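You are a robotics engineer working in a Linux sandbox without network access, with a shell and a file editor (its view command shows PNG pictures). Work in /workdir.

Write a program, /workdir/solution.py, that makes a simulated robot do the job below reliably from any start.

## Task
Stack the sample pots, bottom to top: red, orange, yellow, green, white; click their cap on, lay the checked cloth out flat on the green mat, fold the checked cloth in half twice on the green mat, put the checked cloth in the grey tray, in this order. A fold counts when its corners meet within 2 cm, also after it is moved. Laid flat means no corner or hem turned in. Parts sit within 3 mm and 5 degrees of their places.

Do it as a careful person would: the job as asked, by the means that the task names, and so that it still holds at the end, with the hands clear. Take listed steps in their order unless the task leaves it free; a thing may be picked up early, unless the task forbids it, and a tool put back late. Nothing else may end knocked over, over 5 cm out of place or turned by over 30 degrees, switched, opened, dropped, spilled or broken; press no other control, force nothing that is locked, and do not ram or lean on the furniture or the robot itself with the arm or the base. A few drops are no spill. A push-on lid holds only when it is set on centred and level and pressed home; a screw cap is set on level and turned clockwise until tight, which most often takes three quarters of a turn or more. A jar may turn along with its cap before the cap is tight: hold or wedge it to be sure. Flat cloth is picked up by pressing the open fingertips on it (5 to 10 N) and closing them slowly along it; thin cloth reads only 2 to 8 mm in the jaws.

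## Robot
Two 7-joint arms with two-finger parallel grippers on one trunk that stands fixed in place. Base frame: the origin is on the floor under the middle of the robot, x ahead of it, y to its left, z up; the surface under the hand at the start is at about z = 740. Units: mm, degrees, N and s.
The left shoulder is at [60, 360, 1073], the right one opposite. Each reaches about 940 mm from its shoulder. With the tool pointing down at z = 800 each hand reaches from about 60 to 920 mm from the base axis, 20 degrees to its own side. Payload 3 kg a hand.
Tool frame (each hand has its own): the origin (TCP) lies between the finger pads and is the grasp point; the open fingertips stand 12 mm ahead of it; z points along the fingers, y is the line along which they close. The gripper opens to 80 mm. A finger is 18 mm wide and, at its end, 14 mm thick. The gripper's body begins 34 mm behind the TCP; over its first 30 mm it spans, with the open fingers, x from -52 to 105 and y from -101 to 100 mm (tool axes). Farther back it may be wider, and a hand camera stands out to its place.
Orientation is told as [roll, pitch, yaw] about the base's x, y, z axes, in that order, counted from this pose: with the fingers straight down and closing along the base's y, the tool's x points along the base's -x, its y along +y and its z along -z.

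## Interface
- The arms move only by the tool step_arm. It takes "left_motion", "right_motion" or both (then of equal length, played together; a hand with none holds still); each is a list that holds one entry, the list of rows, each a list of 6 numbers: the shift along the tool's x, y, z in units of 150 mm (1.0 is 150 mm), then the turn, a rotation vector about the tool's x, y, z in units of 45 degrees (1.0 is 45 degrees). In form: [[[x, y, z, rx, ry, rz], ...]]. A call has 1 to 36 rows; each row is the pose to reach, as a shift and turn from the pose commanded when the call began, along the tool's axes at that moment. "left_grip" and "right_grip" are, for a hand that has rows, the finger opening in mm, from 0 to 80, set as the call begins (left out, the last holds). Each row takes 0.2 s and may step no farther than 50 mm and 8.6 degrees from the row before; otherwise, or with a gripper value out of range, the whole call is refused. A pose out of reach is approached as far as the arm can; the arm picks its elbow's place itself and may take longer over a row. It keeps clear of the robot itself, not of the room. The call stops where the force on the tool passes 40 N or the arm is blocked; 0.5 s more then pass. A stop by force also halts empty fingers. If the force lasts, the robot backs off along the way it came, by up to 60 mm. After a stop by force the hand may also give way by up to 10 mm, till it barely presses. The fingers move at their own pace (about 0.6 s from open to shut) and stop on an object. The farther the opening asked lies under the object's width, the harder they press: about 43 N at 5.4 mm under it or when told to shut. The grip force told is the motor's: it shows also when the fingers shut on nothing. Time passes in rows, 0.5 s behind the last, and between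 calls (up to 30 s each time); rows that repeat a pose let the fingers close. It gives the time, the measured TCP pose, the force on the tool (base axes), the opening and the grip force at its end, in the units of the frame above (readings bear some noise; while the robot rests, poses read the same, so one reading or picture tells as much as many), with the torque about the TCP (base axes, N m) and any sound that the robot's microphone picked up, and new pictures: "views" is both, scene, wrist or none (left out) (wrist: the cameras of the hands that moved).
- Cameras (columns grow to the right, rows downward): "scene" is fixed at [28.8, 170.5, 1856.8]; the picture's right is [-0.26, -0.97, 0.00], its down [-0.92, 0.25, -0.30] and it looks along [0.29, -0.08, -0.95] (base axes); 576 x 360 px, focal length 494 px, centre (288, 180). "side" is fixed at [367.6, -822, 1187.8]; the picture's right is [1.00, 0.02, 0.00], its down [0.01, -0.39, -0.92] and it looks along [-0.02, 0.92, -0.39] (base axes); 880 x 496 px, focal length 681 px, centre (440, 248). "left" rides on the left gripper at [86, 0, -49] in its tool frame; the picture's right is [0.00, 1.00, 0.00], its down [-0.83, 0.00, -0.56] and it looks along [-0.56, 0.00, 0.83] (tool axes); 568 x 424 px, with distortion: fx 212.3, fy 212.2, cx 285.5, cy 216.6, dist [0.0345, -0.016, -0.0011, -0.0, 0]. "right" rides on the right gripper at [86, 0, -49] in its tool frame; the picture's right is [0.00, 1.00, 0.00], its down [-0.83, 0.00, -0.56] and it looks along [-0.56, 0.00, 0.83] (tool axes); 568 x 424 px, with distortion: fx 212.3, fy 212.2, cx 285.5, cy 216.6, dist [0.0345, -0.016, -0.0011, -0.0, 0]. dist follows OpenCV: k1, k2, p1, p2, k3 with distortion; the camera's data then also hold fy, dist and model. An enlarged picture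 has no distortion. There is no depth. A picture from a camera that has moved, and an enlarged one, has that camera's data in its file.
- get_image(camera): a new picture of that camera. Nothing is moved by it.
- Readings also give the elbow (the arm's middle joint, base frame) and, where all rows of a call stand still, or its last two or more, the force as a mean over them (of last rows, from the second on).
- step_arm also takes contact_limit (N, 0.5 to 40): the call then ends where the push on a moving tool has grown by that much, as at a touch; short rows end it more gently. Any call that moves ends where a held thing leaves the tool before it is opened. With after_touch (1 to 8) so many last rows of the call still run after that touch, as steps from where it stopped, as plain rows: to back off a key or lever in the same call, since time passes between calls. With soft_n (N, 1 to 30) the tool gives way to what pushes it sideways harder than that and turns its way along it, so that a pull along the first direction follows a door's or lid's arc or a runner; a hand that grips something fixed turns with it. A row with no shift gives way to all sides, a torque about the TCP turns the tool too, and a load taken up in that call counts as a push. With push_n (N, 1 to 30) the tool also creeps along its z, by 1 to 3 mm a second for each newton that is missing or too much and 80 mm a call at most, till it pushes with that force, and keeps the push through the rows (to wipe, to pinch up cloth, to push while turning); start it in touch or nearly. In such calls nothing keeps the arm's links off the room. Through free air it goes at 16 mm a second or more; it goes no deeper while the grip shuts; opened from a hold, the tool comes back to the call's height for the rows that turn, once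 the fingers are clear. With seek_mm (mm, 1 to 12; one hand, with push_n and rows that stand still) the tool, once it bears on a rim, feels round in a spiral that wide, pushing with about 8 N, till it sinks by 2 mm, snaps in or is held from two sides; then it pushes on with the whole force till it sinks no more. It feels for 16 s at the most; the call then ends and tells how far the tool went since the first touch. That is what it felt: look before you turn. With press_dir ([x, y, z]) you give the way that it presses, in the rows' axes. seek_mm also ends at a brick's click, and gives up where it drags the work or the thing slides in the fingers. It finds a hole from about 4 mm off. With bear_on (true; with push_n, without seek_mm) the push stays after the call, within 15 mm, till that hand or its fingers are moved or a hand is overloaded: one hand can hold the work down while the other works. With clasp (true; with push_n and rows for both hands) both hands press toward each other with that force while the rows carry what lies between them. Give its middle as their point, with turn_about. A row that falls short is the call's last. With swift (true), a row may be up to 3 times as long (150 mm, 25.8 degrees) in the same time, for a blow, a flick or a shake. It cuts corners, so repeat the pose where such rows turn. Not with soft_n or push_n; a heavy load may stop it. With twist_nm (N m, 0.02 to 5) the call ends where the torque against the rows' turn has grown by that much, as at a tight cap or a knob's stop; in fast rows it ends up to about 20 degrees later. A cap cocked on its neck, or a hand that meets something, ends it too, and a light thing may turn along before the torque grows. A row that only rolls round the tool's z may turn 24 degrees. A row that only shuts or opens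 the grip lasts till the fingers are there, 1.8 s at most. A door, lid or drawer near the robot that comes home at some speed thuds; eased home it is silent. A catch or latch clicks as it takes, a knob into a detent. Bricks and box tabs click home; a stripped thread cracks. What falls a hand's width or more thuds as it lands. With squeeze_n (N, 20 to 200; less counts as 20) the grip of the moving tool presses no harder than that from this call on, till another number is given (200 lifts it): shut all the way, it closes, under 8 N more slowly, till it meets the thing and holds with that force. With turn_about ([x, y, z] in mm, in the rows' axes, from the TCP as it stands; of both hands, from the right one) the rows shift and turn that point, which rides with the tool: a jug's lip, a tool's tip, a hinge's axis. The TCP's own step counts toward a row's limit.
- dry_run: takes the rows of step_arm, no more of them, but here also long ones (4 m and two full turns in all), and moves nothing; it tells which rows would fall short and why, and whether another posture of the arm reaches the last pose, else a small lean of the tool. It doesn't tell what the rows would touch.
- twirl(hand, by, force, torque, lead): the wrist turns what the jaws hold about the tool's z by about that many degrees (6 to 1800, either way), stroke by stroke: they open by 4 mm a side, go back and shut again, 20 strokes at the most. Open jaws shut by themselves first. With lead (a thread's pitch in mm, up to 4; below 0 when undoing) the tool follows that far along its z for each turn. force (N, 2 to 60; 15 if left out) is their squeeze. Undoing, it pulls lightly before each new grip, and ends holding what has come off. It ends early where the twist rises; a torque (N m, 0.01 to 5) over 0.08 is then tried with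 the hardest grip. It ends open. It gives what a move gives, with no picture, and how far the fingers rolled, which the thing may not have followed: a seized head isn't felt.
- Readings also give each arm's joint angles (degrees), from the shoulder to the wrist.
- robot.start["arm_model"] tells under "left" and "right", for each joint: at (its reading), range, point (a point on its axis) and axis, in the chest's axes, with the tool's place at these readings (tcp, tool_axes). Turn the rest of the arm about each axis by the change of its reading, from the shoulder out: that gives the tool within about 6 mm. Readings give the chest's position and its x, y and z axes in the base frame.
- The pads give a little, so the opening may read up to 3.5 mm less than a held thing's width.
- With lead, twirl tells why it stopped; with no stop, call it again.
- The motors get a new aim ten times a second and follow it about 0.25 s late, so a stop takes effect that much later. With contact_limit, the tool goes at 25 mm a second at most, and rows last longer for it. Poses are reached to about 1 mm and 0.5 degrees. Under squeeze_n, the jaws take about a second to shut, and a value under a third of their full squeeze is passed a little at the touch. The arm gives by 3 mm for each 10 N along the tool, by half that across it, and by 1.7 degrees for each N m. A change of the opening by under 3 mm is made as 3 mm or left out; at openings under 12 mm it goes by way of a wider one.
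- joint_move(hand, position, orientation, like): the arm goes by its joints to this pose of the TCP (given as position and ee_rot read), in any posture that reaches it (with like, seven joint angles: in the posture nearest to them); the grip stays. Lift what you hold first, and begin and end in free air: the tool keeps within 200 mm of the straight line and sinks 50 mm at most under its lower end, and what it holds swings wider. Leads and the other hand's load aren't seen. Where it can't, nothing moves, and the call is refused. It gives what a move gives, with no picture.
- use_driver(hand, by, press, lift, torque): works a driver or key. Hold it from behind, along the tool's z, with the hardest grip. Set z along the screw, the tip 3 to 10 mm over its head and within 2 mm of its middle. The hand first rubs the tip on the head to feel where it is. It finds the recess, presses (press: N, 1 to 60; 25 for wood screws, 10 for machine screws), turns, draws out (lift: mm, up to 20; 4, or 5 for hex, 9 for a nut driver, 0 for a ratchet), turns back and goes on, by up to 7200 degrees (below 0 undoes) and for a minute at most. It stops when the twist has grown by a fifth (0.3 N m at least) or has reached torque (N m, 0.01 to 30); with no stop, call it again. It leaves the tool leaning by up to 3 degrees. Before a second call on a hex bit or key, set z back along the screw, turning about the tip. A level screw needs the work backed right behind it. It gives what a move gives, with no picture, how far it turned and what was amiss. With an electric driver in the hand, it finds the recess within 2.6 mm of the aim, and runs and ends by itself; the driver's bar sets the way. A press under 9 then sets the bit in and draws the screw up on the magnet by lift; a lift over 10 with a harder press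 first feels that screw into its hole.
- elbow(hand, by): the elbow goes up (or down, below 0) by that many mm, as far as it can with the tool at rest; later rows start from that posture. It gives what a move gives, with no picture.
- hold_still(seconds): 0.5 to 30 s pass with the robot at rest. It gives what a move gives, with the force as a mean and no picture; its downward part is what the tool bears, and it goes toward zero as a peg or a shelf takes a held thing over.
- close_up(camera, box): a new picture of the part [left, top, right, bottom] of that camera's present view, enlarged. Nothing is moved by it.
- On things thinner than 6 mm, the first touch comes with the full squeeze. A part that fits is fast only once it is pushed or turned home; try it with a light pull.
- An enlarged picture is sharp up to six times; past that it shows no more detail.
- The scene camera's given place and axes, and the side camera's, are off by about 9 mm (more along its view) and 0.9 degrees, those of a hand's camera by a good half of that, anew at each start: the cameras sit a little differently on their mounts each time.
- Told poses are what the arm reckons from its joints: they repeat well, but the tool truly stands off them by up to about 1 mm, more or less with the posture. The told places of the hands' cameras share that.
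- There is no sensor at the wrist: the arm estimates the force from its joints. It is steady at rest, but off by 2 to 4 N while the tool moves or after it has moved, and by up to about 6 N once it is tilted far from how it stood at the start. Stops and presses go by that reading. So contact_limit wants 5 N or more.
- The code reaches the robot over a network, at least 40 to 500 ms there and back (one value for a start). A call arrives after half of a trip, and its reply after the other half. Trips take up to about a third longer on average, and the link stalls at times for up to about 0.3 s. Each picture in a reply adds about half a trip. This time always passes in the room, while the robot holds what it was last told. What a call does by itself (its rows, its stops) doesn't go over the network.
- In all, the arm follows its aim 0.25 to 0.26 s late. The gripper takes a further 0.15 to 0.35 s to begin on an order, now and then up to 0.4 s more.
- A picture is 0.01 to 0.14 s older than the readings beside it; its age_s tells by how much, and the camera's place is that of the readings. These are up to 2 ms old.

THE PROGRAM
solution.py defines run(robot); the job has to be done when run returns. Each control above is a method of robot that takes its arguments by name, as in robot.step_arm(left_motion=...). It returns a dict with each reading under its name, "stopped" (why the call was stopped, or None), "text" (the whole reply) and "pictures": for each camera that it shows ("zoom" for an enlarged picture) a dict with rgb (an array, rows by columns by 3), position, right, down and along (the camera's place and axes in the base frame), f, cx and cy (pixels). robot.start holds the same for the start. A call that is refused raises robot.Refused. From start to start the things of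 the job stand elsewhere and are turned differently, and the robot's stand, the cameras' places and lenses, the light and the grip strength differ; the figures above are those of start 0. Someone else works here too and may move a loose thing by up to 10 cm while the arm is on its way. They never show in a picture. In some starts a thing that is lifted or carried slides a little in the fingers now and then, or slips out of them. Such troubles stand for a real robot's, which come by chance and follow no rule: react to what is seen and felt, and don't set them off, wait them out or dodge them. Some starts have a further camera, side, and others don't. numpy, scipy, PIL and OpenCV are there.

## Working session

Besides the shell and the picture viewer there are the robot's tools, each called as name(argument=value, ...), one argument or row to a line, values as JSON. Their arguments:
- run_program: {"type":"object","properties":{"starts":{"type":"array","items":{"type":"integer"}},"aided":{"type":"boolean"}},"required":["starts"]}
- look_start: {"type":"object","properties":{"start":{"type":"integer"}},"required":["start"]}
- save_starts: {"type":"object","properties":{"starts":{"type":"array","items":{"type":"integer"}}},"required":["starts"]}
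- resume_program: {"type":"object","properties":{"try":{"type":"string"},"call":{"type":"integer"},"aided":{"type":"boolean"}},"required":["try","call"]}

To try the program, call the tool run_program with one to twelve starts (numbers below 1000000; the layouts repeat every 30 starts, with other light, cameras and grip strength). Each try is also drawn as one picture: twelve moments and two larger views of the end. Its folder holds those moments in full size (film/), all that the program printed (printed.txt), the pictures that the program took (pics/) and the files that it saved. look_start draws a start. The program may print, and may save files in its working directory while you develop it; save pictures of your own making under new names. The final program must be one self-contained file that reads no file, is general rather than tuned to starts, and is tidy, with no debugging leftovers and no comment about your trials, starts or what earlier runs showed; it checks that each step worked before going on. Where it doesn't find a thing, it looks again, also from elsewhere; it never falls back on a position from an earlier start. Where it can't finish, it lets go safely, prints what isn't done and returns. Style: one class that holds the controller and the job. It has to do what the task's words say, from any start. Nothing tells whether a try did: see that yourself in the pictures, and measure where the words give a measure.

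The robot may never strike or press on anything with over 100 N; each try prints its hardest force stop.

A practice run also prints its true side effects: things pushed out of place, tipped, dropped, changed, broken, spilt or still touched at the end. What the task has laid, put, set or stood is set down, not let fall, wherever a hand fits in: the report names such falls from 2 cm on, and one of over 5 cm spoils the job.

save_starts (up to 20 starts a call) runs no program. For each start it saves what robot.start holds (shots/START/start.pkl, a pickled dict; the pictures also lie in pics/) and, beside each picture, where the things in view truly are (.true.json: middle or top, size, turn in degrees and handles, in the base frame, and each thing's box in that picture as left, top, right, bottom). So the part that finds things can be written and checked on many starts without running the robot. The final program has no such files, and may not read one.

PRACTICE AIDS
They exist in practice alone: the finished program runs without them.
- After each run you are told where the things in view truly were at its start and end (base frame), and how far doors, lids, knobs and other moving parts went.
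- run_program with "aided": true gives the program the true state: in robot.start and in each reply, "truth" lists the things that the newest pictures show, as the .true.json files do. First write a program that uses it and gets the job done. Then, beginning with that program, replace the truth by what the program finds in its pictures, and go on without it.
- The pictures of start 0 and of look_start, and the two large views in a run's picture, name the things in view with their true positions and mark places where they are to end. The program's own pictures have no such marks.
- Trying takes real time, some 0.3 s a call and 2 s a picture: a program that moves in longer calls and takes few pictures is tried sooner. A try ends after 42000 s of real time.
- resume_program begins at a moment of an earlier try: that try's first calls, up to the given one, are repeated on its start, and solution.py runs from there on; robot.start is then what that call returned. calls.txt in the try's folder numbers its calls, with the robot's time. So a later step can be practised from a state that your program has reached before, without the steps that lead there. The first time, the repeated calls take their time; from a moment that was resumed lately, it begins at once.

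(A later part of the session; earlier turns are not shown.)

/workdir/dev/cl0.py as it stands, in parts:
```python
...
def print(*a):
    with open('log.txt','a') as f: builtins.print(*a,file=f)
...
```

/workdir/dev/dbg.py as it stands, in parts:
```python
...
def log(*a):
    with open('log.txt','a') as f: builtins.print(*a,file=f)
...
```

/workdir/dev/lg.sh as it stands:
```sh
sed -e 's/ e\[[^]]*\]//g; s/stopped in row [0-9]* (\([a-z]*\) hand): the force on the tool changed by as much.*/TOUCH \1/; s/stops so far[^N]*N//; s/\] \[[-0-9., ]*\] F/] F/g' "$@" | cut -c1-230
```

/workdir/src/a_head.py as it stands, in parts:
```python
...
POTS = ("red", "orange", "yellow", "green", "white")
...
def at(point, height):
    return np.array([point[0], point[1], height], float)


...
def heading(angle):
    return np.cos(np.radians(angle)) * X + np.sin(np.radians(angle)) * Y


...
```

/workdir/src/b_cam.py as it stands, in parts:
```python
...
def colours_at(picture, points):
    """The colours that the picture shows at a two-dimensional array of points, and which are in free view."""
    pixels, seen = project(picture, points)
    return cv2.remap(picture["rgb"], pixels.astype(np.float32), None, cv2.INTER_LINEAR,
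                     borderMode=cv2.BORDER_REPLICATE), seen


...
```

```bash
cd /workdir && cat src/c_pots.py src/e_core.py dev/dbg.py dev/last.sh dev/mont.py
```

```text
# Pots, cap and tray

def edge_field(rgb, blur, faint):
    """Edge strength from 0 to 1 at each pixel, as a complex number whose angle is twice that of the edge's normal."""
    light = cv2.GaussianBlur(np.log(rgb.astype(np.float32) + 12), (0, 0), blur)
    light -= 0.5 * light.mean(2, keepdims=True)
    slope = np.gradient(light, axis=1) + 1j * np.gradient(light, axis=0)
    return (slope ** 2).sum(2) / ((np.abs(slope) ** 2).sum(2) + faint ** 2)


def outline_match(field, outline):
    """How well the edges round each pixel follow an outline that is drawn as an edge field of its own."""
    outline = outline / np.abs(outline).sum()
    return sum(cv2.filter2D(part(field).astype(np.float32), -1, part(outline).astype(np.float32),
                            borderType=cv2.BORDER_CONSTANT) for part in (np.real, np.imag))


def name_of(picture, top):
    """Tells a pot or the cap by the colours of its rim and its middle."""
    round_it = np.array([heading(angle) for angle in range(0, 360, 6)])
    rings = colours_at(picture, top + np.array([8, 14, 24.3, 34])[:, None, None] * round_it)[0] + 6.0
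    middle, rim, beside = np.log(rings[:2].reshape(-1, 3)), np.log(rings[2]), np.log(rings[3])
    red, blue = np.median(rim[:, 0] - rim[:, 1]), np.median(rim[:, 2] - rim[:, 1])
    if np.hypot(red - 0.08, blue + 0.05) > 0.33:
        hue = np.degrees(np.arctan2(-blue - 0.05, red - 0.08))
        return POTS[np.searchsorted([24, 60, 91], hue)] if -25 < hue < 130 else None
    if red < -0.18:
        return None
    return "white" if np.median(middle[:, 1]) > np.percentile(beside[:, 1], 70) - 0.3 else "cap"


def find_rims(picture, middle, reach):
    """Name, place and clearness of each round top of a pot's size on the level of the middle, the clearest first."""
    grid = level_grid(middle, np.add(reach, POT_RADIUS + 4))
    rgb, seen = colours_at(picture, grid)
    offset = np.arange(-30, 31)[None, :] + 1j * np.arange(-30, 31)[:, None]
    ring = np.exp(2j * np.angle(offset) - (np.abs(offset) - POT_RADIUS) ** 2)
    match = outline_match(edge_field(rgb, 0.8, 0.03) * seen, ring)
    peaks = (match > 0.42) & (match == ndimage.maximum_filter(match, 61))
    return [(name_of(picture, grid[peaks][k]), grid[peaks][k], match[peaks][k]) for k in np.argsort(-match[peaks])]


def fit_rim(picture, name, top, axes, reach):
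    """Fits the visible edges of a rim near a guess at its top's middle.

    The search covers shifts along these tool axes and a tilt about their y, each as far as its reach.
    Returns those four numbers and how clear the edges are there.
    """
    angles = np.radians(np.arange(0, 360, 8.0))
    out = np.c_[np.cos(angles), np.sin(angles), 0 * angles]
    toward_camera = out @ ((picture["position"] - top) @ axes)
    facing = (toward_camera > POT_RADIUS)[:, None]
    if name == "cap":
        points = POT_RADIUS * out + np.where(facing, 11, 1) * Z
    else:
        points = np.r_[POT_RADIUS * out + 8 * facing * Z, 22.5 * out + 6 * ~facing * Z]
    points = np.stack([points, points + 0.01 * np.cross(Z, points)])
    field = edge_field(picture["rgb"], 1.2, 0.02)
    scale = picture["f"] / np.linalg.norm(picture["position"] - top)
    best, spans = np.zeros(4), np.array(reach, float)
    for _ in range(6):
        smooth = ndimage.gaussian_filter(field, max(1.0, scale * spans[0] / 8))
        steps = np.meshgrid(*(np.linspace(-span, span, 7) if span else [0] for span in spans))
        tries = best + np.stack(steps, -1).reshape(-1, 4)
        moved = points[:, None] @ turn(tries[:, 3:] * Y).transpose(0, 2, 1) + tries[:, None, :3]
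        pixels = project(picture, top + moved @ axes.T)[0]
        found = ndimage.map_coordinates(smooth, [pixels[0, ..., 1], pixels[0, ..., 0]], order=1)
        clearness = -(found * np.exp(-2j * np.angle((pixels[1] - pixels[0]) @ [1, 1j]))).real.mean(1)
        best, spans = tries[clearness.argmax()], spans / 2
    return best, clearness.max()


def find_tray(picture, middle, reach):
    """The middle of the tray's rim, its turn and how clear its outline is."""
    cell = 2
    grid = level_grid(at(middle, TABLE + TRAY_RIM), np.add(reach, 180), cell)
    rgb, seen = colours_at(picture, grid)
    field = edge_field(rgb, 0.8, 0.05) * seen
    found = []
    for angle in np.arange(-30, 31, 1.5):
        inset = np.abs(level_grid(np.zeros(3), (180, 180), cell) @ turn(angle * Z))[..., :2] - (TRAY / 2 - 20)
        distance = np.linalg.norm(np.maximum(inset, 0), axis=2) - 20
        normal = np.gradient(distance, axis=1) + 1j * np.gradient(distance, axis=0)
        match = outline_match(field, normal ** 2 * np.exp(-(distance / cell) ** 2))
        found.append((grid[peak(match)], angle, match.max()))
    return max(found, key=lambda candidate: candidate[2])


class Job:
    """The controller of both arms and the job that it does."""

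    def __init__(self, robot):
        self.robot = robot
        self.state = robot.start
        self.aim = {hand: self.pose(hand) for hand in HANDS}
        self.mount = {hand: np.zeros(6) for hand in HANDS}
        self.mat = None

    # Moving

    def pose(self, hand):
        roll, pitch, yaw = self.state[hand + "_ee_rot"]
        return np.array(self.state[hand + "_position"], float), tool(yaw, pitch, roll)

    def place(self, hand):
        return self.pose(hand)[0]

    def opening(self, hand):
        return self.state[hand + "_opening"]

    def rows_through(self, ways, step):
        """Evenly spaced poses that take each hand through its waypoints, all hands in step."""
        rows = {hand: [self.aim[hand]] for hand in ways}
        for goals in zip(*ways.values()):
            legs = {hand: (*rows[hand][-1], point - rows[hand][-1][0], turn_between(rows[hand][-1][1], axes))
                    for hand, (point, axes) in zip(ways, goals)}
            count = max(max(np.linalg.norm(shift) / step, np.linalg.norm(spin) / 8) for _, _, shift, spin in legs.values())
            shares = np.linspace(0, 1, max(1, int(np.ceil(count))) + 1)[1:]
            for hand, (point, axes, shift, spin) in legs.items():
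                rows[hand] += [(point + share * shift, axes @ turn(share * spin)) for share in shares]
        return {hand: poses[1:] for hand, poses in rows.items()}

    def move(self, ways, step=40.0, grip=None, rest=0, pressing=False, **options):
        """Takes hands to a (point, axes) pose or through a list of them; returns why it stopped early, or None."""
        ways = {hand: way if isinstance(way, list) else [way] for hand, way in ways.items()}
        rows = self.rows_through({hand: way + way[-1:] * rest for hand, way in ways.items()}, step)
        if grip is not None:
            options.update({hand + "_grip": float(grip) for hand in ways})
        for first in range(0, len(next(iter(rows.values()))), 36):
            for hand in ways:
                origin, frame = self.aim[hand]
                part = rows[hand][first:first + 36]
                options[hand + "_motion"] = [[[*map(float, (point - origin) @ frame / 150),
                                               *map(float, turn_between(frame, axes) / 45)] for point, axes in part]]
                self.aim[hand] = part[-1]
            self.state = self.robot.step_arm(**options)
            for hand in ways:
                (point, axes), (aimed_point, aimed_axes) = self.pose(hand), self.aim[hand]
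                astray = np.linalg.norm(point - aimed_point) > 2 or np.linalg.norm(turn_between(axes, aimed_axes)) > 1
                if self.state["stopped"] or (astray and not pressing):
                    self.aim[hand] = point, axes
            if self.state["stopped"]:
                break
        return self.state["stopped"]

    def travel(self, ways, **options):
        """A move that nothing should stop."""
        stopped = self.move(ways, **options)
        if stopped:
            raise Setback(stopped)

    def shifted(self, hand, shift):
        return self.aim[hand][0] + shift, self.aim[hand][1]

    def raised(self, hand, height):
        return self.shifted(hand, Z * max(0.0, height - self.aim[hand][0][2]))

    def set_grip(self, hands, opening, **options):
        return self.move({hand: self.aim[hand] for hand in hands}, grip=opening, **options)

    # Looking

    def picture(self, hand, box=None):
        reply = self.robot.close_up(camera=hand, box=box) if box else self.robot.get_image(camera=hand)
        return remounted(next(iter(reply["pictures"].values())), self.mount[hand])

    def get_bearings(self):
        """Finds the mat and calibrates both hand cameras on its grid."""
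        aside = at((500, -330), 1080), tool()
        for y in (300, 450, 150):
            self.travel({"left": (at((580, y), 1130), tool(0, 24)), "right": aside}, grip=80)
            self.mat = find_mat(self.picture("left"))
            if self.mat is not None:
                break
        else:
            raise GiveUp("the green mat was not found")
        stations = {"left": [(120, 0, 260, tool(0, 30)), (80, 60, 160, tool(70)), (80, 0, 160, tool()),
                             (80, -30, 160, tool(-90))],
                    "right": [(-20, -220, 240, tool(40, 25)), (-50, -200, 160, tool(120)),
                              (-20, -200, 160, tool(-30))]}
        for shift in (0 * X, 30 * X + 20 * Z):
            views = []
            for hand, poses in stations.items():
                for *offset, axes in poses:
                    self.travel({hand: (self.mat + offset + shift, axes)})
                    views.append((hand, self.picture(hand)))
                self.park(hand)
            mounts, misfit = fit_mounts(views, self.mat)
            if misfit < 0.8:
                self.mount = mounts
                return
        raise GiveUp("the hand cameras could not be calibrated")

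    def park(self, *hands):
        spots = {"left": at((500, self.mat[1] + 250), 1050), "right": at((480, self.mat[1] - 480), 1050)}
        self.travel({hand: [self.raised(hand, 880), (spots[hand], tool())] for hand in hands})


# ---- development only
import builtins, pickle, time, re, traceback, sys
np.set_printoptions(precision=1,suppress=True,linewidth=200)
def log(*a):
    with open('log.txt','a') as f: builtins.print(*a,file=f)
class Spy:
    def __init__(s,r):
        s.r=r; s.start=r.start; s.Refused=r.Refused; s.truth={}; s.n=0; s.t=0; s.note(r.start)
    def note(s,o):
        for t in o.get('truth') or []: s.truth[t['name']+('_top' if 'top' in t else '')]=t
    def cloth(s):
        t=s.truth.get('checked cloth')
        return f"{np.array(t['own_corners']).astype(int).tolist()} {t['lies_open']}" if t else ''
    def __getattr__(s,name):
        def f(**k):
            o=getattr(s.r,name)(**k); s.n+=1; s.note(o)
            fr=sys._getframe(1); names=[]
            while fr and len(names)<2:
                if fr.f_code.co_name not in('move','travel','set_grip','<dictcomp>','<listcomp>','w'): names.append(fr.f_code.co_name)
                fr=fr.f_back
            if 'left_position' in o and name!='dry_run':
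                s.t=o['time_s']
                hs=[h for h in HANDS if h+'_motion' in k or k.get('hand')==h]
                ex=[l for l in o['text'].split('\n') if not l.startswith(('left_','right_','time_s','chest','left joints','right joints'))]
                ex=re.sub(r'the force on the tool changed by as much.*|; the commanded pose is now the measured one|\(the readings are from after the stop\)|approached as far as the arm can|stops so far[^N]*N','',' '.join(ex))
                log(f"#{s.n} {o['time_s']} {'<'.join(names)}",*[f"{h[0]}{np.array(o[h+'_position'])} {np.array(o[h+'_ee_rot'])} F{o[h+'_force'][2]} o{o[h+'_opening']} j3={o[h+'_joint angles'][2]:.0f}" for h in hs],ex)
            return o
        return f
def keep(job,name,obj):
    pickle.dump((obj,dict(job.robot.truth),job.mat,{h:job.pose(h) for h in HANDS}),open(f'{job.robot.n:03d}_{name}.pkl','wb'))
cd /workdir; d=$(ls -d runs/* | tail -1); echo $d; sh dev/lg.sh $d/log.txt; python3 dev/mont.py ${1:-3,450,340} $d/[0-9]*.png; tail -1 $d/calls.txt
import sys
from PIL import Image, ImageDraw
def mont(files,out,cols=3,w=568,h=424):
    rows=(len(files)+cols-1)//cols
    M=Image.new('RGB',(w*cols,h*rows))
    for i,f in enumerate(files):
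        im=Image.open(f).convert('RGB'); s=min(w/im.width,h/im.height); im=im.resize((int(im.width*s),int(im.height*s)),Image.LANCZOS)
        ImageDraw.Draw(im).text((2,2),'/'.join(f.split('/')[-3:]).replace('runs/','').replace('pics/',''),fill=(255,255,0))
        M.paste(im,(w*(i%cols),h*(i//cols)))
    M.save(out)
if __name__=='__main__':
    cols,w,h=map(int,sys.argv[1].split(','))
    mont(sys.argv[2:],'/workdir/pics/m.png',cols,w,h)
```

```bash
cd /workdir && cat dev/cl0.py dev/base0.py dev/t3.py dev/lg.sh; tail -60 solution.py; cat shots/0/pics/*scene*.true.json | head -c 3500
```

```text
import builtins
def print(*a):
    with open('log.txt','a') as f: builtins.print(*a,file=f)
def tilted(yaw,lean_dir=None,lean=0):
    R=ori(0,0,yaw)
    if lean:
        d=np.r_[lean_dir[:2],0]/np.linalg.norm(lean_dir[:2])
        R=Rot.from_rotvec(np.cross([0,0,-1],d)*lean,degrees=True).as_matrix()@R
    return R
def unit(v): return v/np.linalg.norm(v)
def P(p,z): return V(p[0],p[1],z)
class C(B):
    my=395
    def cl(s,tag=''):
        t=s.truth['checked cloth']; c=np.array(t['own_corners']); print('   cloth',tag,c.astype(int).tolist(),t['lies_open'],t['top_z'],np.linalg.norm(c-np.roll(c,-1,0),axis=1).round()); return c
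    def press(s,g,opening=36,depth=2.0):
        s.move({h:[(V(*s.cmd[h][0][:2],max(860,s.cmd[h][0][2])),None),(V(*p[:2],860),R),(V(*p[:2],766),R)] for h,(p,R) in g.items()},grip=opening)
        for h,(p,R) in g.items():
            s.move({h:(V(*p[:2],744),R)},contact_limit=6,step=3)
        s.move({h:(s.pos(h)-V(0,0,depth),None) for h in g},tag='press')
    def pinch(s,g,opening=36,depth=2.0,**k):
        s.press(g,opening,depth)
        s.move({h:(None,None) for h in g},grip=0,tag='shut',**k)
    def shot(s,name,cam,box=None):
        o=s.call('close_up',camera=cam,box=box) if box else s.call('get_image',camera=cam)
        cv2.imwrite(f'{s.n:02d}_{name}.png',list(o['pictures'].values())[0]['rgb'][...,::-1]); s.n+=1
    def top(s,name):
        my=s.my
        s.move({h:[(V(*s.cmd[h][0][:2],max(860,s.cmd[h][0][2])),None),g] for h,g in(('left',([500,my,1130],ori(0,20,0))),('right',([450,my-400,1000],ori())))})
        p=s.call('close_up',camera='left',box=[115,20,455,275])['pictures']['zoom']
        im,seen=top_view(p,(250,my-310),(750,my+310),740)
        cv2.imwrite(f'{s.n:02d}_{name}.png',im[...,::-1]); s.n+=1
        return s.cl(name)
H=('left','right'); SG={'left':1,'right':-1}
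def tipoff(R):
    """TCP minus lowest fingertip edge middle"""
    x=R[:,0]; z=R[:,2]
    return -(12*z-9*x*np.clip(x[2]*10,-1,1))
class D(C):
    def top(s,name):
        my=s.my
        s.move({h:[(V(*s.cmd[h][0][:2],max(860,s.cmd[h][0][2])),None),g] for h,g in(('left',([560,my,1130],ori(0,24,0))),('right',([450,my-450,1000],ori())))})
        p=s.call('close_up',camera='left',box=[115,20,455,275])['pictures']['zoom']
        im,seen=top_view(p,(250,my-310),(750,my+310),740)
        cv2.imwrite(f'{s.n:02d}_{name}.png',im[...,::-1]); s.n+=1
        return s.cl(name)
    def nip(s,g,opening=36,depth=2.5,slack=0):
        "g: hand -> (point, R, inward)"
        at={h:P(p,740)+tipoff(R) for h,(p,R,_) in g.items()}
        s.move({h:[(P(s.cmd[h][0],max(860,s.cmd[h][0][2])),None),(P(at[h],860),g[h][1]),(at[h]+V(0,0,12),None)] for h in g},grip=opening,squeeze_n=200,tag='over')
        for h in g: s.move({h:(at[h]-V(0,0,6),None)},contact_limit=5,step=1.5,tag='touch')
        s.move({h:(s.pos(h)-V(0,0,depth),None) for h in g},step=1.5,tag='press')
        if slack: s.move({h:(P(s.cmd[h][0],s.pos(h)[2]-depth)+g[h][2]*slack,None) for h in g},step=6,tag='slack')
        o=s.move({h:(None,None) for h in g},grip=0,tag='shut')
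        for h in g: print('   joints',h,[round(a) for a in o[h+'_joint angles']])
        s.cl('shut'); return o
def rolled(R,inward,a):
    "lower the outer finger"
    return Rot.from_rotvec(np.cross([0,0,-1],inward)*a,degrees=True).as_matrix()@R
def zoom_at(b,name,cam,p,half):
    pic=list(b.call('get_image',camera=cam)['pictures'].values())[0]
    (u,v),_=project(pic,p); r=half*pic['f']/((p-pic['position'])@pic['along'])
    hh,ww=pic['rgb'].shape[:2]
    b.shot(name,cam,[int(max(0,u-r*1.33)),int(max(0,v-r)),int(min(ww,u+r*1.33)),int(min(hh,v+r))])
M7={'left':V(.63,3.45,7.47,-.05,.57,.1),'right':V(4.57,-1.06,6.05,.09,.36,-.33)}
def hem_along(b,h,p,inward):
    pic=remounted(b.call('get_image',camera=h)['pictures'][h],M7[h])
    t=np.arange(-50,60,.5); side=np.cross(inward,[0,0,1])
    pts=P(p,743)+t[:,None,None]*inward+np.arange(-8,9,2)[None,:,None]*side
    px,_=project(pic,pts); rgb=cv2.remap(pic['rgb'],px.astype(np.float32),None,cv2.INTER_LINEAR).astype(float).mean(1)
    m=rgb[:,0]>rgb[:,1]; k=np.nonzero(~m)[0].max()
    return P(p,740)+t[k]*inward
def bite(b,g,a=26,gap=13,roll=1.2,depth=3.5):
    o=b.nip({h:(p+inw*(a-gap)/2,rolled(R,inw,roll),inw) for h,(p,R,inw) in g.items()},opening=a+gap,depth=depth)
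    assert all(o[h+'_opening']>0.5 for h in g)
def bite(b,g,a=26,gap=8,roll=1.5,depth=2.0,stp=5):
    R={h:rolled(R,inw,roll) for h,(p,R,inw) in g.items()}
    at={h:P(p,740)+inw*(a-gap)/2+tipoff(R[h]) for h,(p,_,inw) in g.items()}
    b.move({h:[(P(b.cmd[h][0],max(860,b.cmd[h][0][2])),None),(P(at[h],860),R[h]),(at[h]+V(0,0,14),None)] for h in g},grip=a+gap,squeeze_n=200,tag='over')
    z={}
    for h in g: b.move({h:(at[h]-V(0,0,6),R[h])},contact_limit=5,step=1.5,tag='touch'); z[h]=b.pos(h)[2]
    goal={h:(P(at[h],z[h]-depth),R[h]) for h in g}
    b.move(goal,step=1.5,tag='press')
    for w in list(np.arange(a+gap-stp,11,-stp))+[0]:
        o=b.move(goal,grip=float(w),tag='shut' if w==0 else '')
    b.cl('shut')
    assert all(o[h+'_opening']>0.5 for h in g)
import numpy as np, cv2, pickle, time
from scipy.spatial.transform import Rotation as Rot
R0=np.diag([-1.,1.,-1.])
def ori(roll=0,pitch=0,yaw=0):
    return Rot.from_euler('xyz',[roll,pitch,yaw],degrees=True).as_matrix()@R0
def V(*a): return np.array(a,float)
class B:
    def __init__(s,robot):
        s.r=robot; s.last=robot.start; s.n=0; s.truth={}
        s.cmd={h:(s.pos(h),s.rot(h)) for h in('left','right')}
        s.note(robot.start)
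    def note(s,o):
        for t in o.get('truth',[]) or []:
            s.truth[t['name']+('_top' if 'top' in t else '')]=t
    def pos(s,h): return np.array(s.last[h+'_position'],float)
    def rot(s,h): return ori(*s.last[h+'_ee_rot'])
    def call(s,name,**k):
        o=getattr(s.r,name)(**k)
        if 'left_position' in o: s.last=o
        s.note(o)
        return o
    def extra(s,o):
        return [l for l in o['text'].split('\n') if not l.startswith(('left_','right_','time_s','chest','left joints','right joints'))]
    def move(s,goals,step=40,grip=None,hold=0,turn=8,tag='',**k):
        goals={h:(g if isinstance(g,list) else [g]) for h,g in goals.items()}
        cur={h:s.cmd[h] for h in goals}; rows={h:[] for h in goals}
        for i in range(len(next(iter(goals.values())))):
            nx={h:(np.array(g[i][0],float) if g[i][0] is not None else cur[h][0],g[i][1] if g[i][1] is not None else cur[h][1]) for h,g in goals.items()}
            w={h:Rot.from_matrix(cur[h][1].T@nx[h][1]).as_rotvec() for h in goals}
            n=max(1,*[int(np.ceil(max(np.linalg.norm(nx[h][0]-cur[h][0])/step,np.degrees(np.linalg.norm(w[h]))/turn)-1e-6)) for h in goals])
            for h in goals:
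                for t in np.arange(1,n+1)/n:
                    rows[h].append((cur[h][0]*(1-t)+nx[h][0]*t,cur[h][1]@Rot.from_rotvec(w[h]*t).as_matrix()))
            cur=nx
        for h in goals: rows[h]+=[rows[h][-1]]*hold
        N=len(next(iter(rows.values())))
        for a0 in range(0,N,36):
            a={}
            for h in goals:
                p0,Q=s.cmd[h]
                a[h+'_motion']=[[list(map(float,np.r_[Q.T@(p-p0)/150,Rot.from_matrix(Q.T@R).as_rotvec(degrees=True)/45])) for p,R in rows[h][a0:a0+36]]]
                if grip is not None: a[h+'_grip']=grip[h] if isinstance(grip,dict) else grip
            o=s.call('step_arm',**a,**k)
            for h in goals:
                s.cmd[h]=rows[h][a0:a0+36][-1]
                if o['stopped'] or 'push_n' in k or 'soft_n' in k or np.linalg.norm(s.pos(h)-s.cmd[h][0])>1.2:
                    ang=np.degrees(Rot.from_matrix(s.cmd[h][1].T@s.rot(h)).magnitude())
                    s.cmd[h]=(s.pos(h),s.cmd[h][1] if ang<0.7 else s.rot(h))
            print(tag,o['time_s'],*[f"{h[0]} {o[h+'_position']} e{np.round(s.pos(h)-rows[h][a0:a0+36][-1][0],1)} {o[h+'_ee_rot']} F{o[h+'_force']} o{o[h+'_opening']} g{o[h+'_gripper_force']}" for h in goals],*s.extra(o))
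            if o['stopped']: break
        return o
    def save(s,name,o):
        pickle.dump(o,open(f'{s.n:02d}_{name}.pkl','wb')); s.n+=1
import glob,pickle,time
exec(''.join(open(f).read() for f in sorted(glob.glob('src/[a-c]_*.py'))))
np.set_printoptions(precision=2,suppress=True,linewidth=200)
def tt(T,n): 
    t=T['black pot cap' if n=='cap' else n+' sample pot']; return at(t['centre'],t['foot_top_z'][1])
def col(picture,top):
    round_it = np.array([heading(angle) for angle in range(0, 360, 6)])
    rings = colours_at(picture, top + np.array([8, 14, 24.3, 34])[:, None, None] * round_it)[0] + 6.0
    middle, rim, beside = np.log(rings[:2].reshape(-1, 3)), np.log(rings[2]), np.log(rings[3])
    red, blue = np.median(rim[:, 0] - rim[:, 1]), np.median(rim[:, 2] - rim[:, 1])
    return f"s{np.hypot(red-.08,blue+.05):.2f} h{np.degrees(np.arctan2(-blue-.05,red-.08)):.0f} d{np.median(middle[:,1])-np.percentile(beside[:,1],70):.2f}"
for d in sorted(glob.glob('runs/024_*')):
    for f in sorted(glob.glob(d+'/*.pkl')):
        p,T,mat,pose=pickle.load(open(f,'rb')); t=time.time()
        if 'surveyz' in f:
            for z in (780,757):
                L=[]
                for n,q,s in find_rims(p,at((420,mat[1]-400),z),(200,260)):
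                    k=min(POTS+('cap',),key=lambda k:np.linalg.norm((tt(T,k)-q)[:2]))
                    if (z==757)==(n=='cap') or n!=k: L.append(f"{n}{'' if n==k else '!'+k} {(q-tt(T,k))[:2].astype(int)} {s:.2f} {col(p,q)}")
                print(d[-3:],z,' | '.join(L))
        if 'survey.' in f: print('  tray',find_tray(p,mat+[75,-440,0],(120,120)),T['grey tray']['centre'])
        if 'near' in f:
            n=f.split('near')[1][:-4].replace('black','cap'); r=find_rims(p,tt(T,n),(20,20))
            print('  ',n,r[0][0],f'{r[0][2]:.2f}',col(p,r[0][1]),*fit_rim(p,n,tt(T,n),tool(),(3,3,0,0)),*fit_rim(p,n,tt(T,n),tool(),(3,3,6,0))[:1])
        if 'hand' in f:
            q,R=pose['right']; print('   hand',*fit_rim(p,'red',q+10*Z,R,(8,2,8,12)),f'{time.time()-t:.1f}s')
sed -e 's/ e\[[^]]*\]//g; s/stopped in row [0-9]* (\([a-z]*\) hand): the force on the tool changed by as much.*/TOUCH \1/; s/stops so far[^N]*N//; s/\] \[[-0-9., ]*\] F/] F/g' "$@" | cut -c1-230
                             (80, -30, 160, tool(-90))],
                    "right": [(-20, -220, 240, tool(40, 25)), (-50, -200, 160, tool(120)),
                              (-20, -200, 160, tool(-30))]}
        for shift in (0 * X, 30 * X + 20 * Z):
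            views = []
            for hand, poses in stations.items():
                for *offset, axes in poses:
                    self.travel({hand: (self.mat + offset + shift, axes)})
                    views.append((hand, self.picture(hand)))
                self.park(hand)
            mounts, misfit = fit_mounts(views, self.mat)
            if misfit < 0.8:
                self.mount = mounts
                return
        raise GiveUp("the hand cameras could not be calibrated")

    def park(self, *hands):
        spots = {"left": at((500, self.mat[1] + 250), 1050), "right": at((480, self.mat[1] - 480), 1050)}
        self.travel({hand: [self.raised(hand, 880), (spots[hand], tool())] for hand in hands})


# ---- development only
import builtins, pickle, time, re, traceback, sys
np.set_printoptions(precision=1,suppress=True,linewidth=200)
def log(*a):
    with open('log.txt','a') as f: builtins.print(*a,file=f)
class Spy:
    def __init__(s,r):
        s.r=r; s.start=r.start; s.Refused=r.Refused; s.truth={}; s.n=0; s.t=0; s.note(r.start)
    def note(s,o):
        for t in o.get('truth') or []: s.truth[t['name']+('_top' if 'top' in t else '')]=t
    def cloth(s):
        t=s.truth.get('checked cloth')
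        return f"{np.array(t['own_corners']).astype(int).tolist()} {t['lies_open']}" if t else ''
    def __getattr__(s,name):
        def f(**k):
            o=getattr(s.r,name)(**k); s.n+=1; s.note(o)
            fr=sys._getframe(1); names=[]
            while fr and len(names)<2:
                if fr.f_code.co_name not in('move','travel','set_grip','<dictcomp>','<listcomp>','w'): names.append(fr.f_code.co_name)
                fr=fr.f_back
            if 'left_position' in o and name!='dry_run':
                s.t=o['time_s']
                hs=[h for h in HANDS if h+'_motion' in k or k.get('hand')==h]
                ex=[l for l in o['text'].split('\n') if not l.startswith(('left_','right_','time_s','chest','left joints','right joints'))]
                ex=re.sub(r'the force on the tool changed by as much.*|; the commanded pose is now the measured one|\(the readings are from after the stop\)|approached as far as the arm can|stops so far[^N]*N','',' '.join(ex))
                log(f"#{s.n} {o['time_s']} {'<'.join(names)}",*[f"{h[0]}{np.array(o[h+'_position'])} {np.array(o[h+'_ee_rot'])} F{o[h+'_force'][2]} o{o[h+'_opening']} j3={o[h+'_joint angles'][2]:.0f}" for h in hs],ex)
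            return o
        return f
def keep(job,name,obj):
    pickle.dump((obj,dict(job.robot.truth),job.mat,{h:job.pose(h) for h in HANDS}),open(f'{job.robot.n:03d}_{name}.pkl','wb'))
def run(robot):
    j=Job(Spy(robot)); j.get_bearings(); T=j.robot.truth; h='right'
    log('mat',j.mat,T['green mat_top']['top'],j.mount)
    j.travel({h:(at((480,j.mat[1]-420),1040),tool(0,28))}); keep(j,'survey',j.picture(h)); keep(j,'surveyz',j.picture(h,[130,20,440,250]))
    for n in ['white sample pot','green sample pot','black pot cap',['red','white','orange','green','yellow'][int(robot.start['left_position'][0]*10)%5]+' sample pot']:
        p=at(T[n]['centre'],T[n]['foot_top_z'][1])
        j.travel({h:(p+[50,0,70],tool())}); keep(j,'near'+n.split()[0],j.picture(h,[175,60,395,225]))
    j.travel({h:[(p+[0,0,40],tool()),(p-10*Z,tool())]},grip=66,step=25); j.set_grip([h],0,squeeze_n=40,rest=3)
    j.travel({h:j.shifted(h,55*Z)}); keep(j,'hand',j.picture(h,[165,240,405,420]))
{"time_s": 0.0, "things": [{"name": "red sample pot", "centre": [400.0, -55.0, 760.0], "size": [52.0, 52.0, 40.0], "yaw": -60.0, "tilt": 0, "foot_top_z": [740.0, 780.0], "box": [335, 140, 358, 165]}, {"name": "orange sample pot", "centre": [297.0, -209.0, 760.0], "size": [52.0, 52.0, 40.0], "yaw": -106.0, "tilt": 0, "foot_top_z": [740.0, 780.0], "box": [410, 164, 435, 189]}, {"name": "yellow sample pot", "centre": [383.0, -254.0, 760.0], "size": [52.0, 52.0, 40.0], "yaw": -173.0, "tilt": 0, "foot_top_z": [740.0, 780.0], "box": [416, 126, 441, 152]}, {"name": "green sample pot", "centre": [391.0, -165.0, 760.0], "size": [52.0, 52.0, 40.0], "yaw": -12.0, "tilt": 0, "foot_top_z": [740.0, 780.0], "box": [380, 132, 404, 157]}, {"name": "white sample pot", "centre": [306.0, -25.0, 760.0], "size": [52.0, 52.0, 40.0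], "yaw": -89.0, "tilt": 0, "foot_top_z": [740.0, 780.0], "box": [334, 179, 358, 205]}, {"name": "black pot cap", "centre": [299.0, -120.0, 748.0], "size": [52.0, 52.0, 17.0], "yaw": -164.0, "tilt": 0, "foot_top_z": [740.0, 757.0], "box": [374, 176, 397, 198]}, {"name": "checked cloth", "centre": [446.0, 252.0, 763.0], "corners": [[435.0, 149.0, 753.0], [489.0, 141.0, 741.0], [476.0, 400.0, 751.0], [349.0, 396.0, 741.0]], "top_z": 801.0, "own_corners": [[419.0, 197.0, 741.0], [489.0, 141.0, 741.0], [401.0, 228.0, 800.0], [364.0, 399.0, 741.0]], "lies_open": 0.19, "box": [154, 140, 261, 222]}, {"name": "green mat", "top": [498.0, 295.0, 740.0], "size": [570.0, 440.0], "yaw": -90.0}, {"name": "grey tray", "top": [573.0, -145.0, 744.0], "size": [246.0, 216.0], "yaw": -90.0}, {"name": "grey tray", "centre": [573.0, -145.0, 755.0], "size": [260.0, 230.0, 30.0], "yaw": -90.0, "tilt": 0, "foot_top_z": [740.0, 770.0], "box": [301, 42, 424, 135]}]}
```

View /workdir/start0/pics/000_side.png

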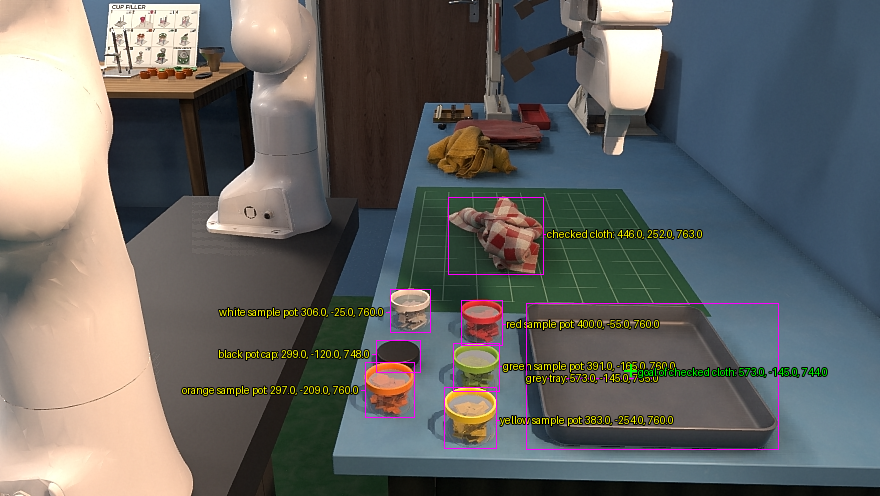

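```bash
cd /workdir && python3 dev/mont.py 4,480,300 $(for i in 0 1 2 3 4 5 6 7 8 9 10 11 12 13 14 15 16 17 18 19; do ls shots/$i/pics/*scene*.png; done)
```

```text
(no output)
```

View /workdir/pics/m.png

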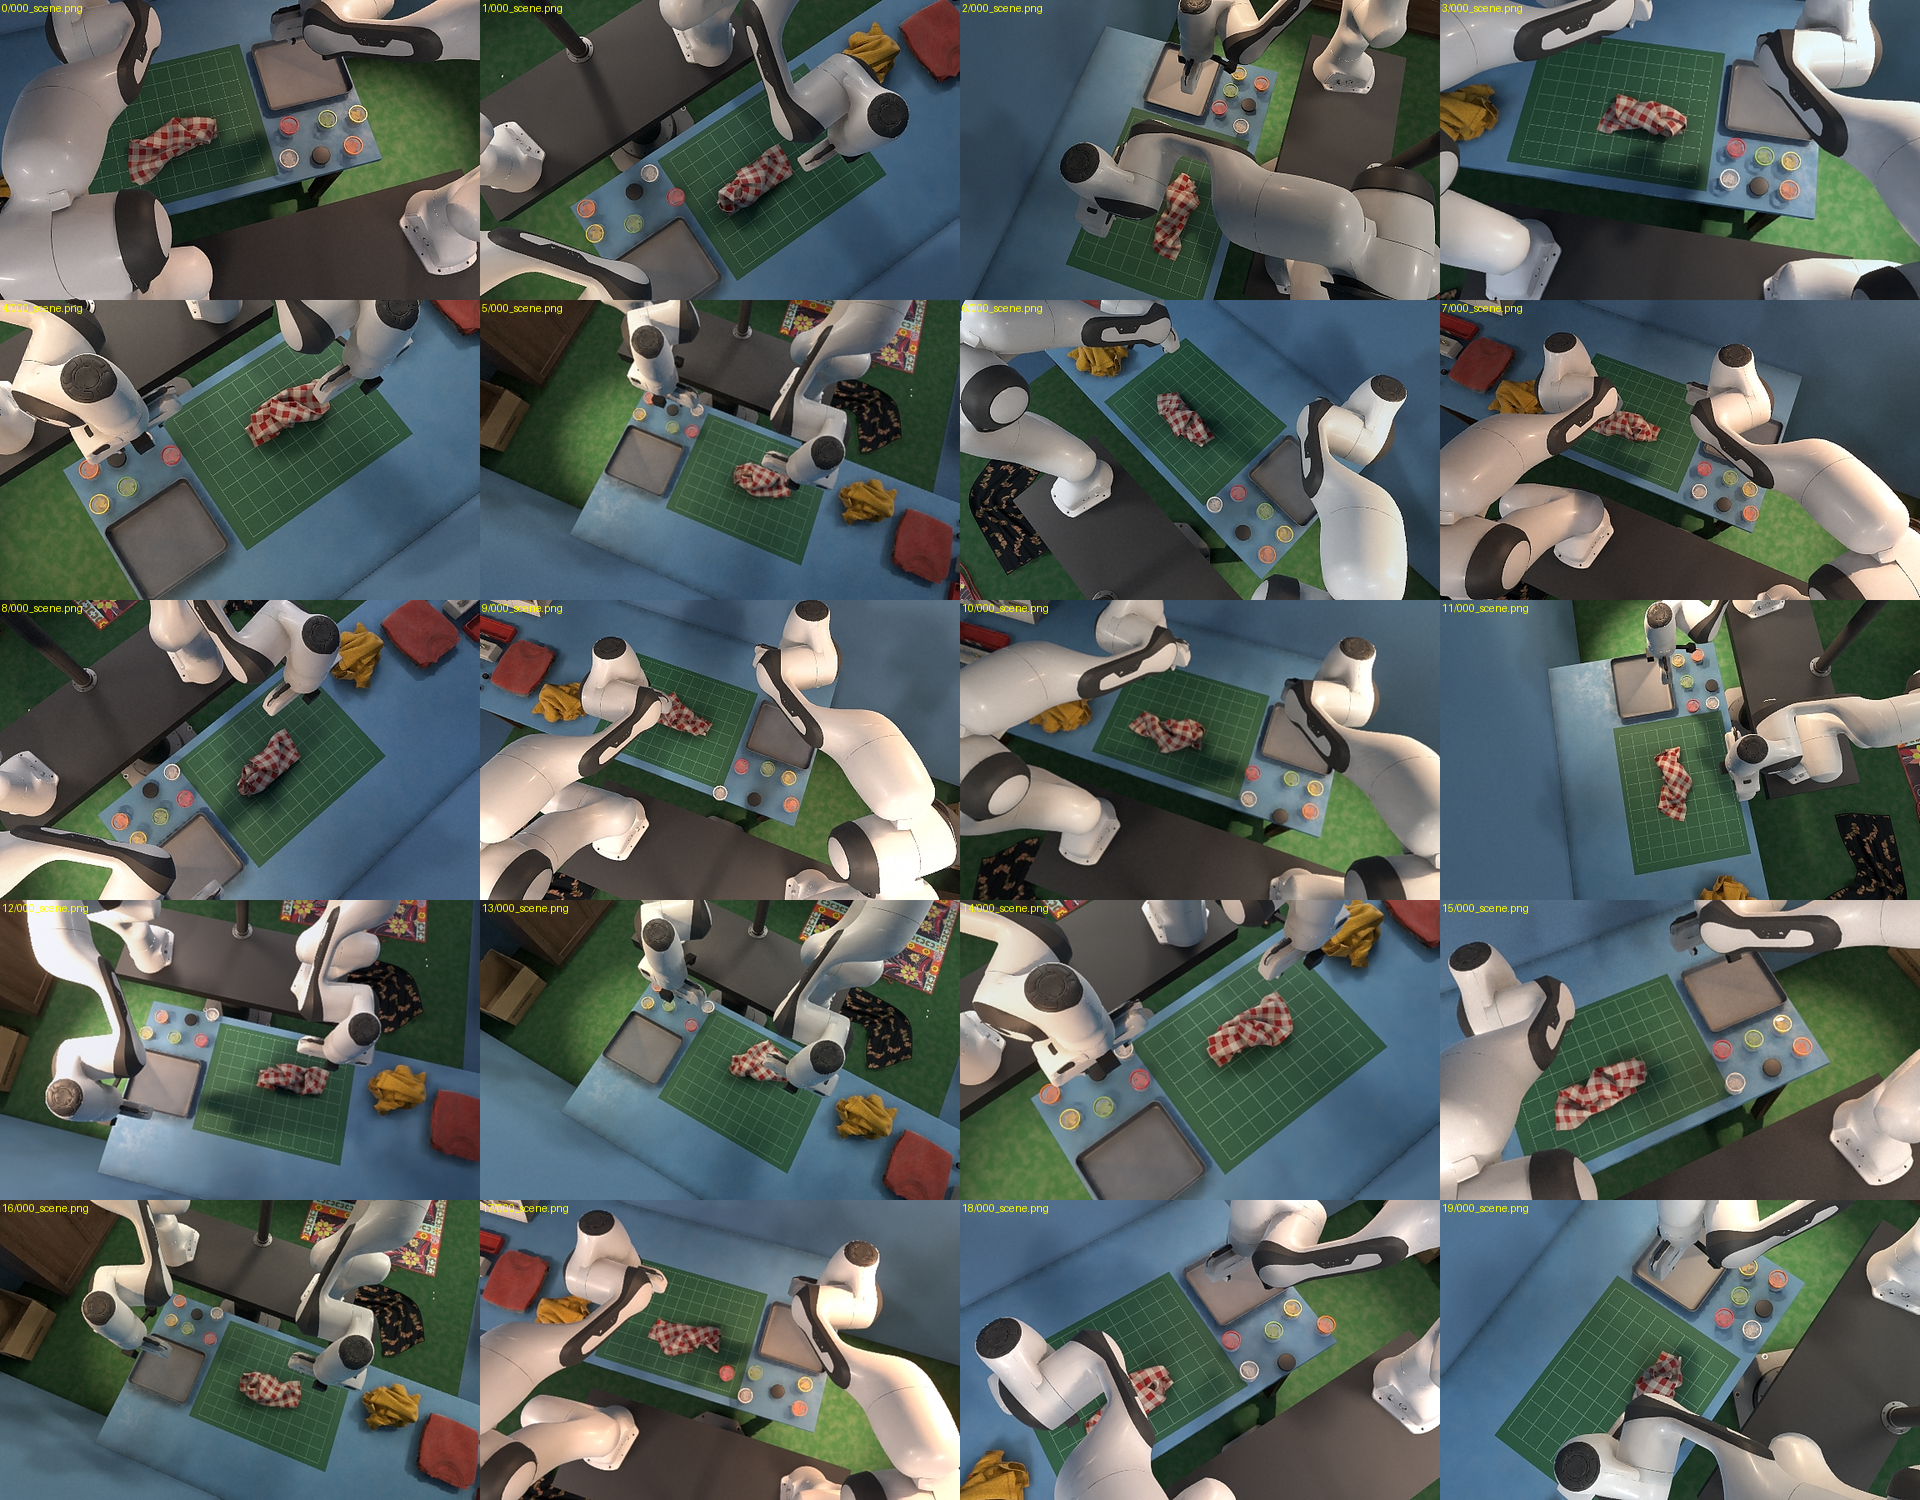

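```bash
cd /workdir && cat > dev/t4.py <<'E'
import glob,pickle,time
exec(''.join(open(f).read() for f in sorted(glob.glob('src/[a-c]_*.py'))))
np.set_printoptions(precision=2,suppress=True,linewidth=200)
def tt(T,n): 
    t=T['black pot cap' if n=='cap' else n+' sample pot']; return at(t['centre'],t['foot_top_z'][1])
def col(picture,top):
    round_it = np.array([heading(angle) for angle in range(0, 360, 6)])
    rings = colours_at(picture, top + np.array([8, 14, 24.3, 34])[:, None, None] * round_it)[0] + 6.0
    middle, rim, beside = np.log(rings[:2].reshape(-1, 3)), np.log(rings[2]), np.log(rings[3])
    return np.array([np.median(rim[:, 0] - rim[:, 1]), np.median(rim[:, 2] - rim[:, 1]),np.median(middle[:,1])-np.percentile(beside[:,1],70)])
R={}
for f in sorted(glob.glob('runs/024_*/*surveyz.pkl')):
    p,T,mat,pose=pickle.load(open(f,'rb'))
    for n in POTS+('cap',): R.setdefault(n,[]).append(col(p,tt(T,n)))
for n in R: print(n,np.mean(R[n],0),*R[n])
E
python3 dev/t4.py; cat runs/024_start11/printed.txt | tail -5; ls runs/024_start11; tail -4 runs/024_start11/log.txt
```

```text
red [ 1.01 -0.02 -0.02] [ 1.01  0.   -0.22] [ 1.04 -0.01 -0.2 ] [ 0.84 -0.04  0.48] [ 1.2  -0.05 -0.16] [0.98 0.01 0.01]
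orange [ 0.44 -0.49 -0.03] [ 0.34 -0.44 -0.1 ] [ 0.43 -0.41 -0.05] [ 0.5  -0.62 -0.04] [ 0.49 -0.57  0.  ] [ 0.42 -0.42  0.04]
yellow [ 0.11 -0.72  0.12] [ 0.08 -0.73  0.07] [ 0.1  -0.68  0.11] [ 0.15 -0.78  0.11] [ 0.14 -0.76  0.09] [ 0.1  -0.66  0.21]
green [-0.11 -0.77  0.1 ] [-0.13 -0.75  0.08] [-0.11 -0.75  0.1 ] [-0.11 -0.86  0.07] [-0.09 -0.81  0.12] [-0.12 -0.67  0.15]
white [ 0.12 -0.14  0.28] [ 0.12 -0.14  0.36] [ 0.05 -0.13  0.22] [ 0.15 -0.19  0.24] [ 0.15 -0.14  0.29] [ 0.13 -0.11  0.27]
cap [ 0.05 -0.06 -0.76] [ 0.05 -0.09 -0.74] [ 0.05 -0.06 -0.89] [ 0.07 -0.1  -0.77] [ 0.08 -0.07 -0.84] [ 0.01 -0.01 -0.58]
    j.travel({h:j.shifted(h,55*Z)}); keep(j,'hand',j.picture(h,[165,240,405,420]))
    ~~~~~~~~^^^^^^^^^^^^^^^^^^^^^^^
  File "solution.py", line 283, in travel
    raise Setback(stopped)
<run_path>.Setback: stopped in row 2 (right hand): the held thing left the tool; the commanded pose is now the measured one
020_survey.pkl
021_surveyz.pkl
023_nearwhite.pkl
025_neargreen.pkl
027_nearblack.pkl
029_nearyellow.pkl
calls.txt
film
film.png
log.txt
pics
printed.txt
solution.py
#28 41.8 run<<module> r[ 464.7 -114.2  850.5] [ 0.2 -0.2  0. ] F-0.2 o80.0 j3=-13 
#30 44.4 run<<module> r[ 414.8 -114.8  769.8] [ 0.2 -0.2  0. ] F0.7 o65.9 j3=-6 
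#31 46.8 run<<module> r[ 414.7 -115.2  769.9] [ 0.2 -0.2  0.1] F1.2 o51.0 j3=-6 
#32 48.2 run<<module> r[ 415.2 -116.   825.4] [ 0.1 -0.3  0.1] F1.0 o16.2 j3=-12 stopped in row 2 (right hand): the held thing left the tool
```

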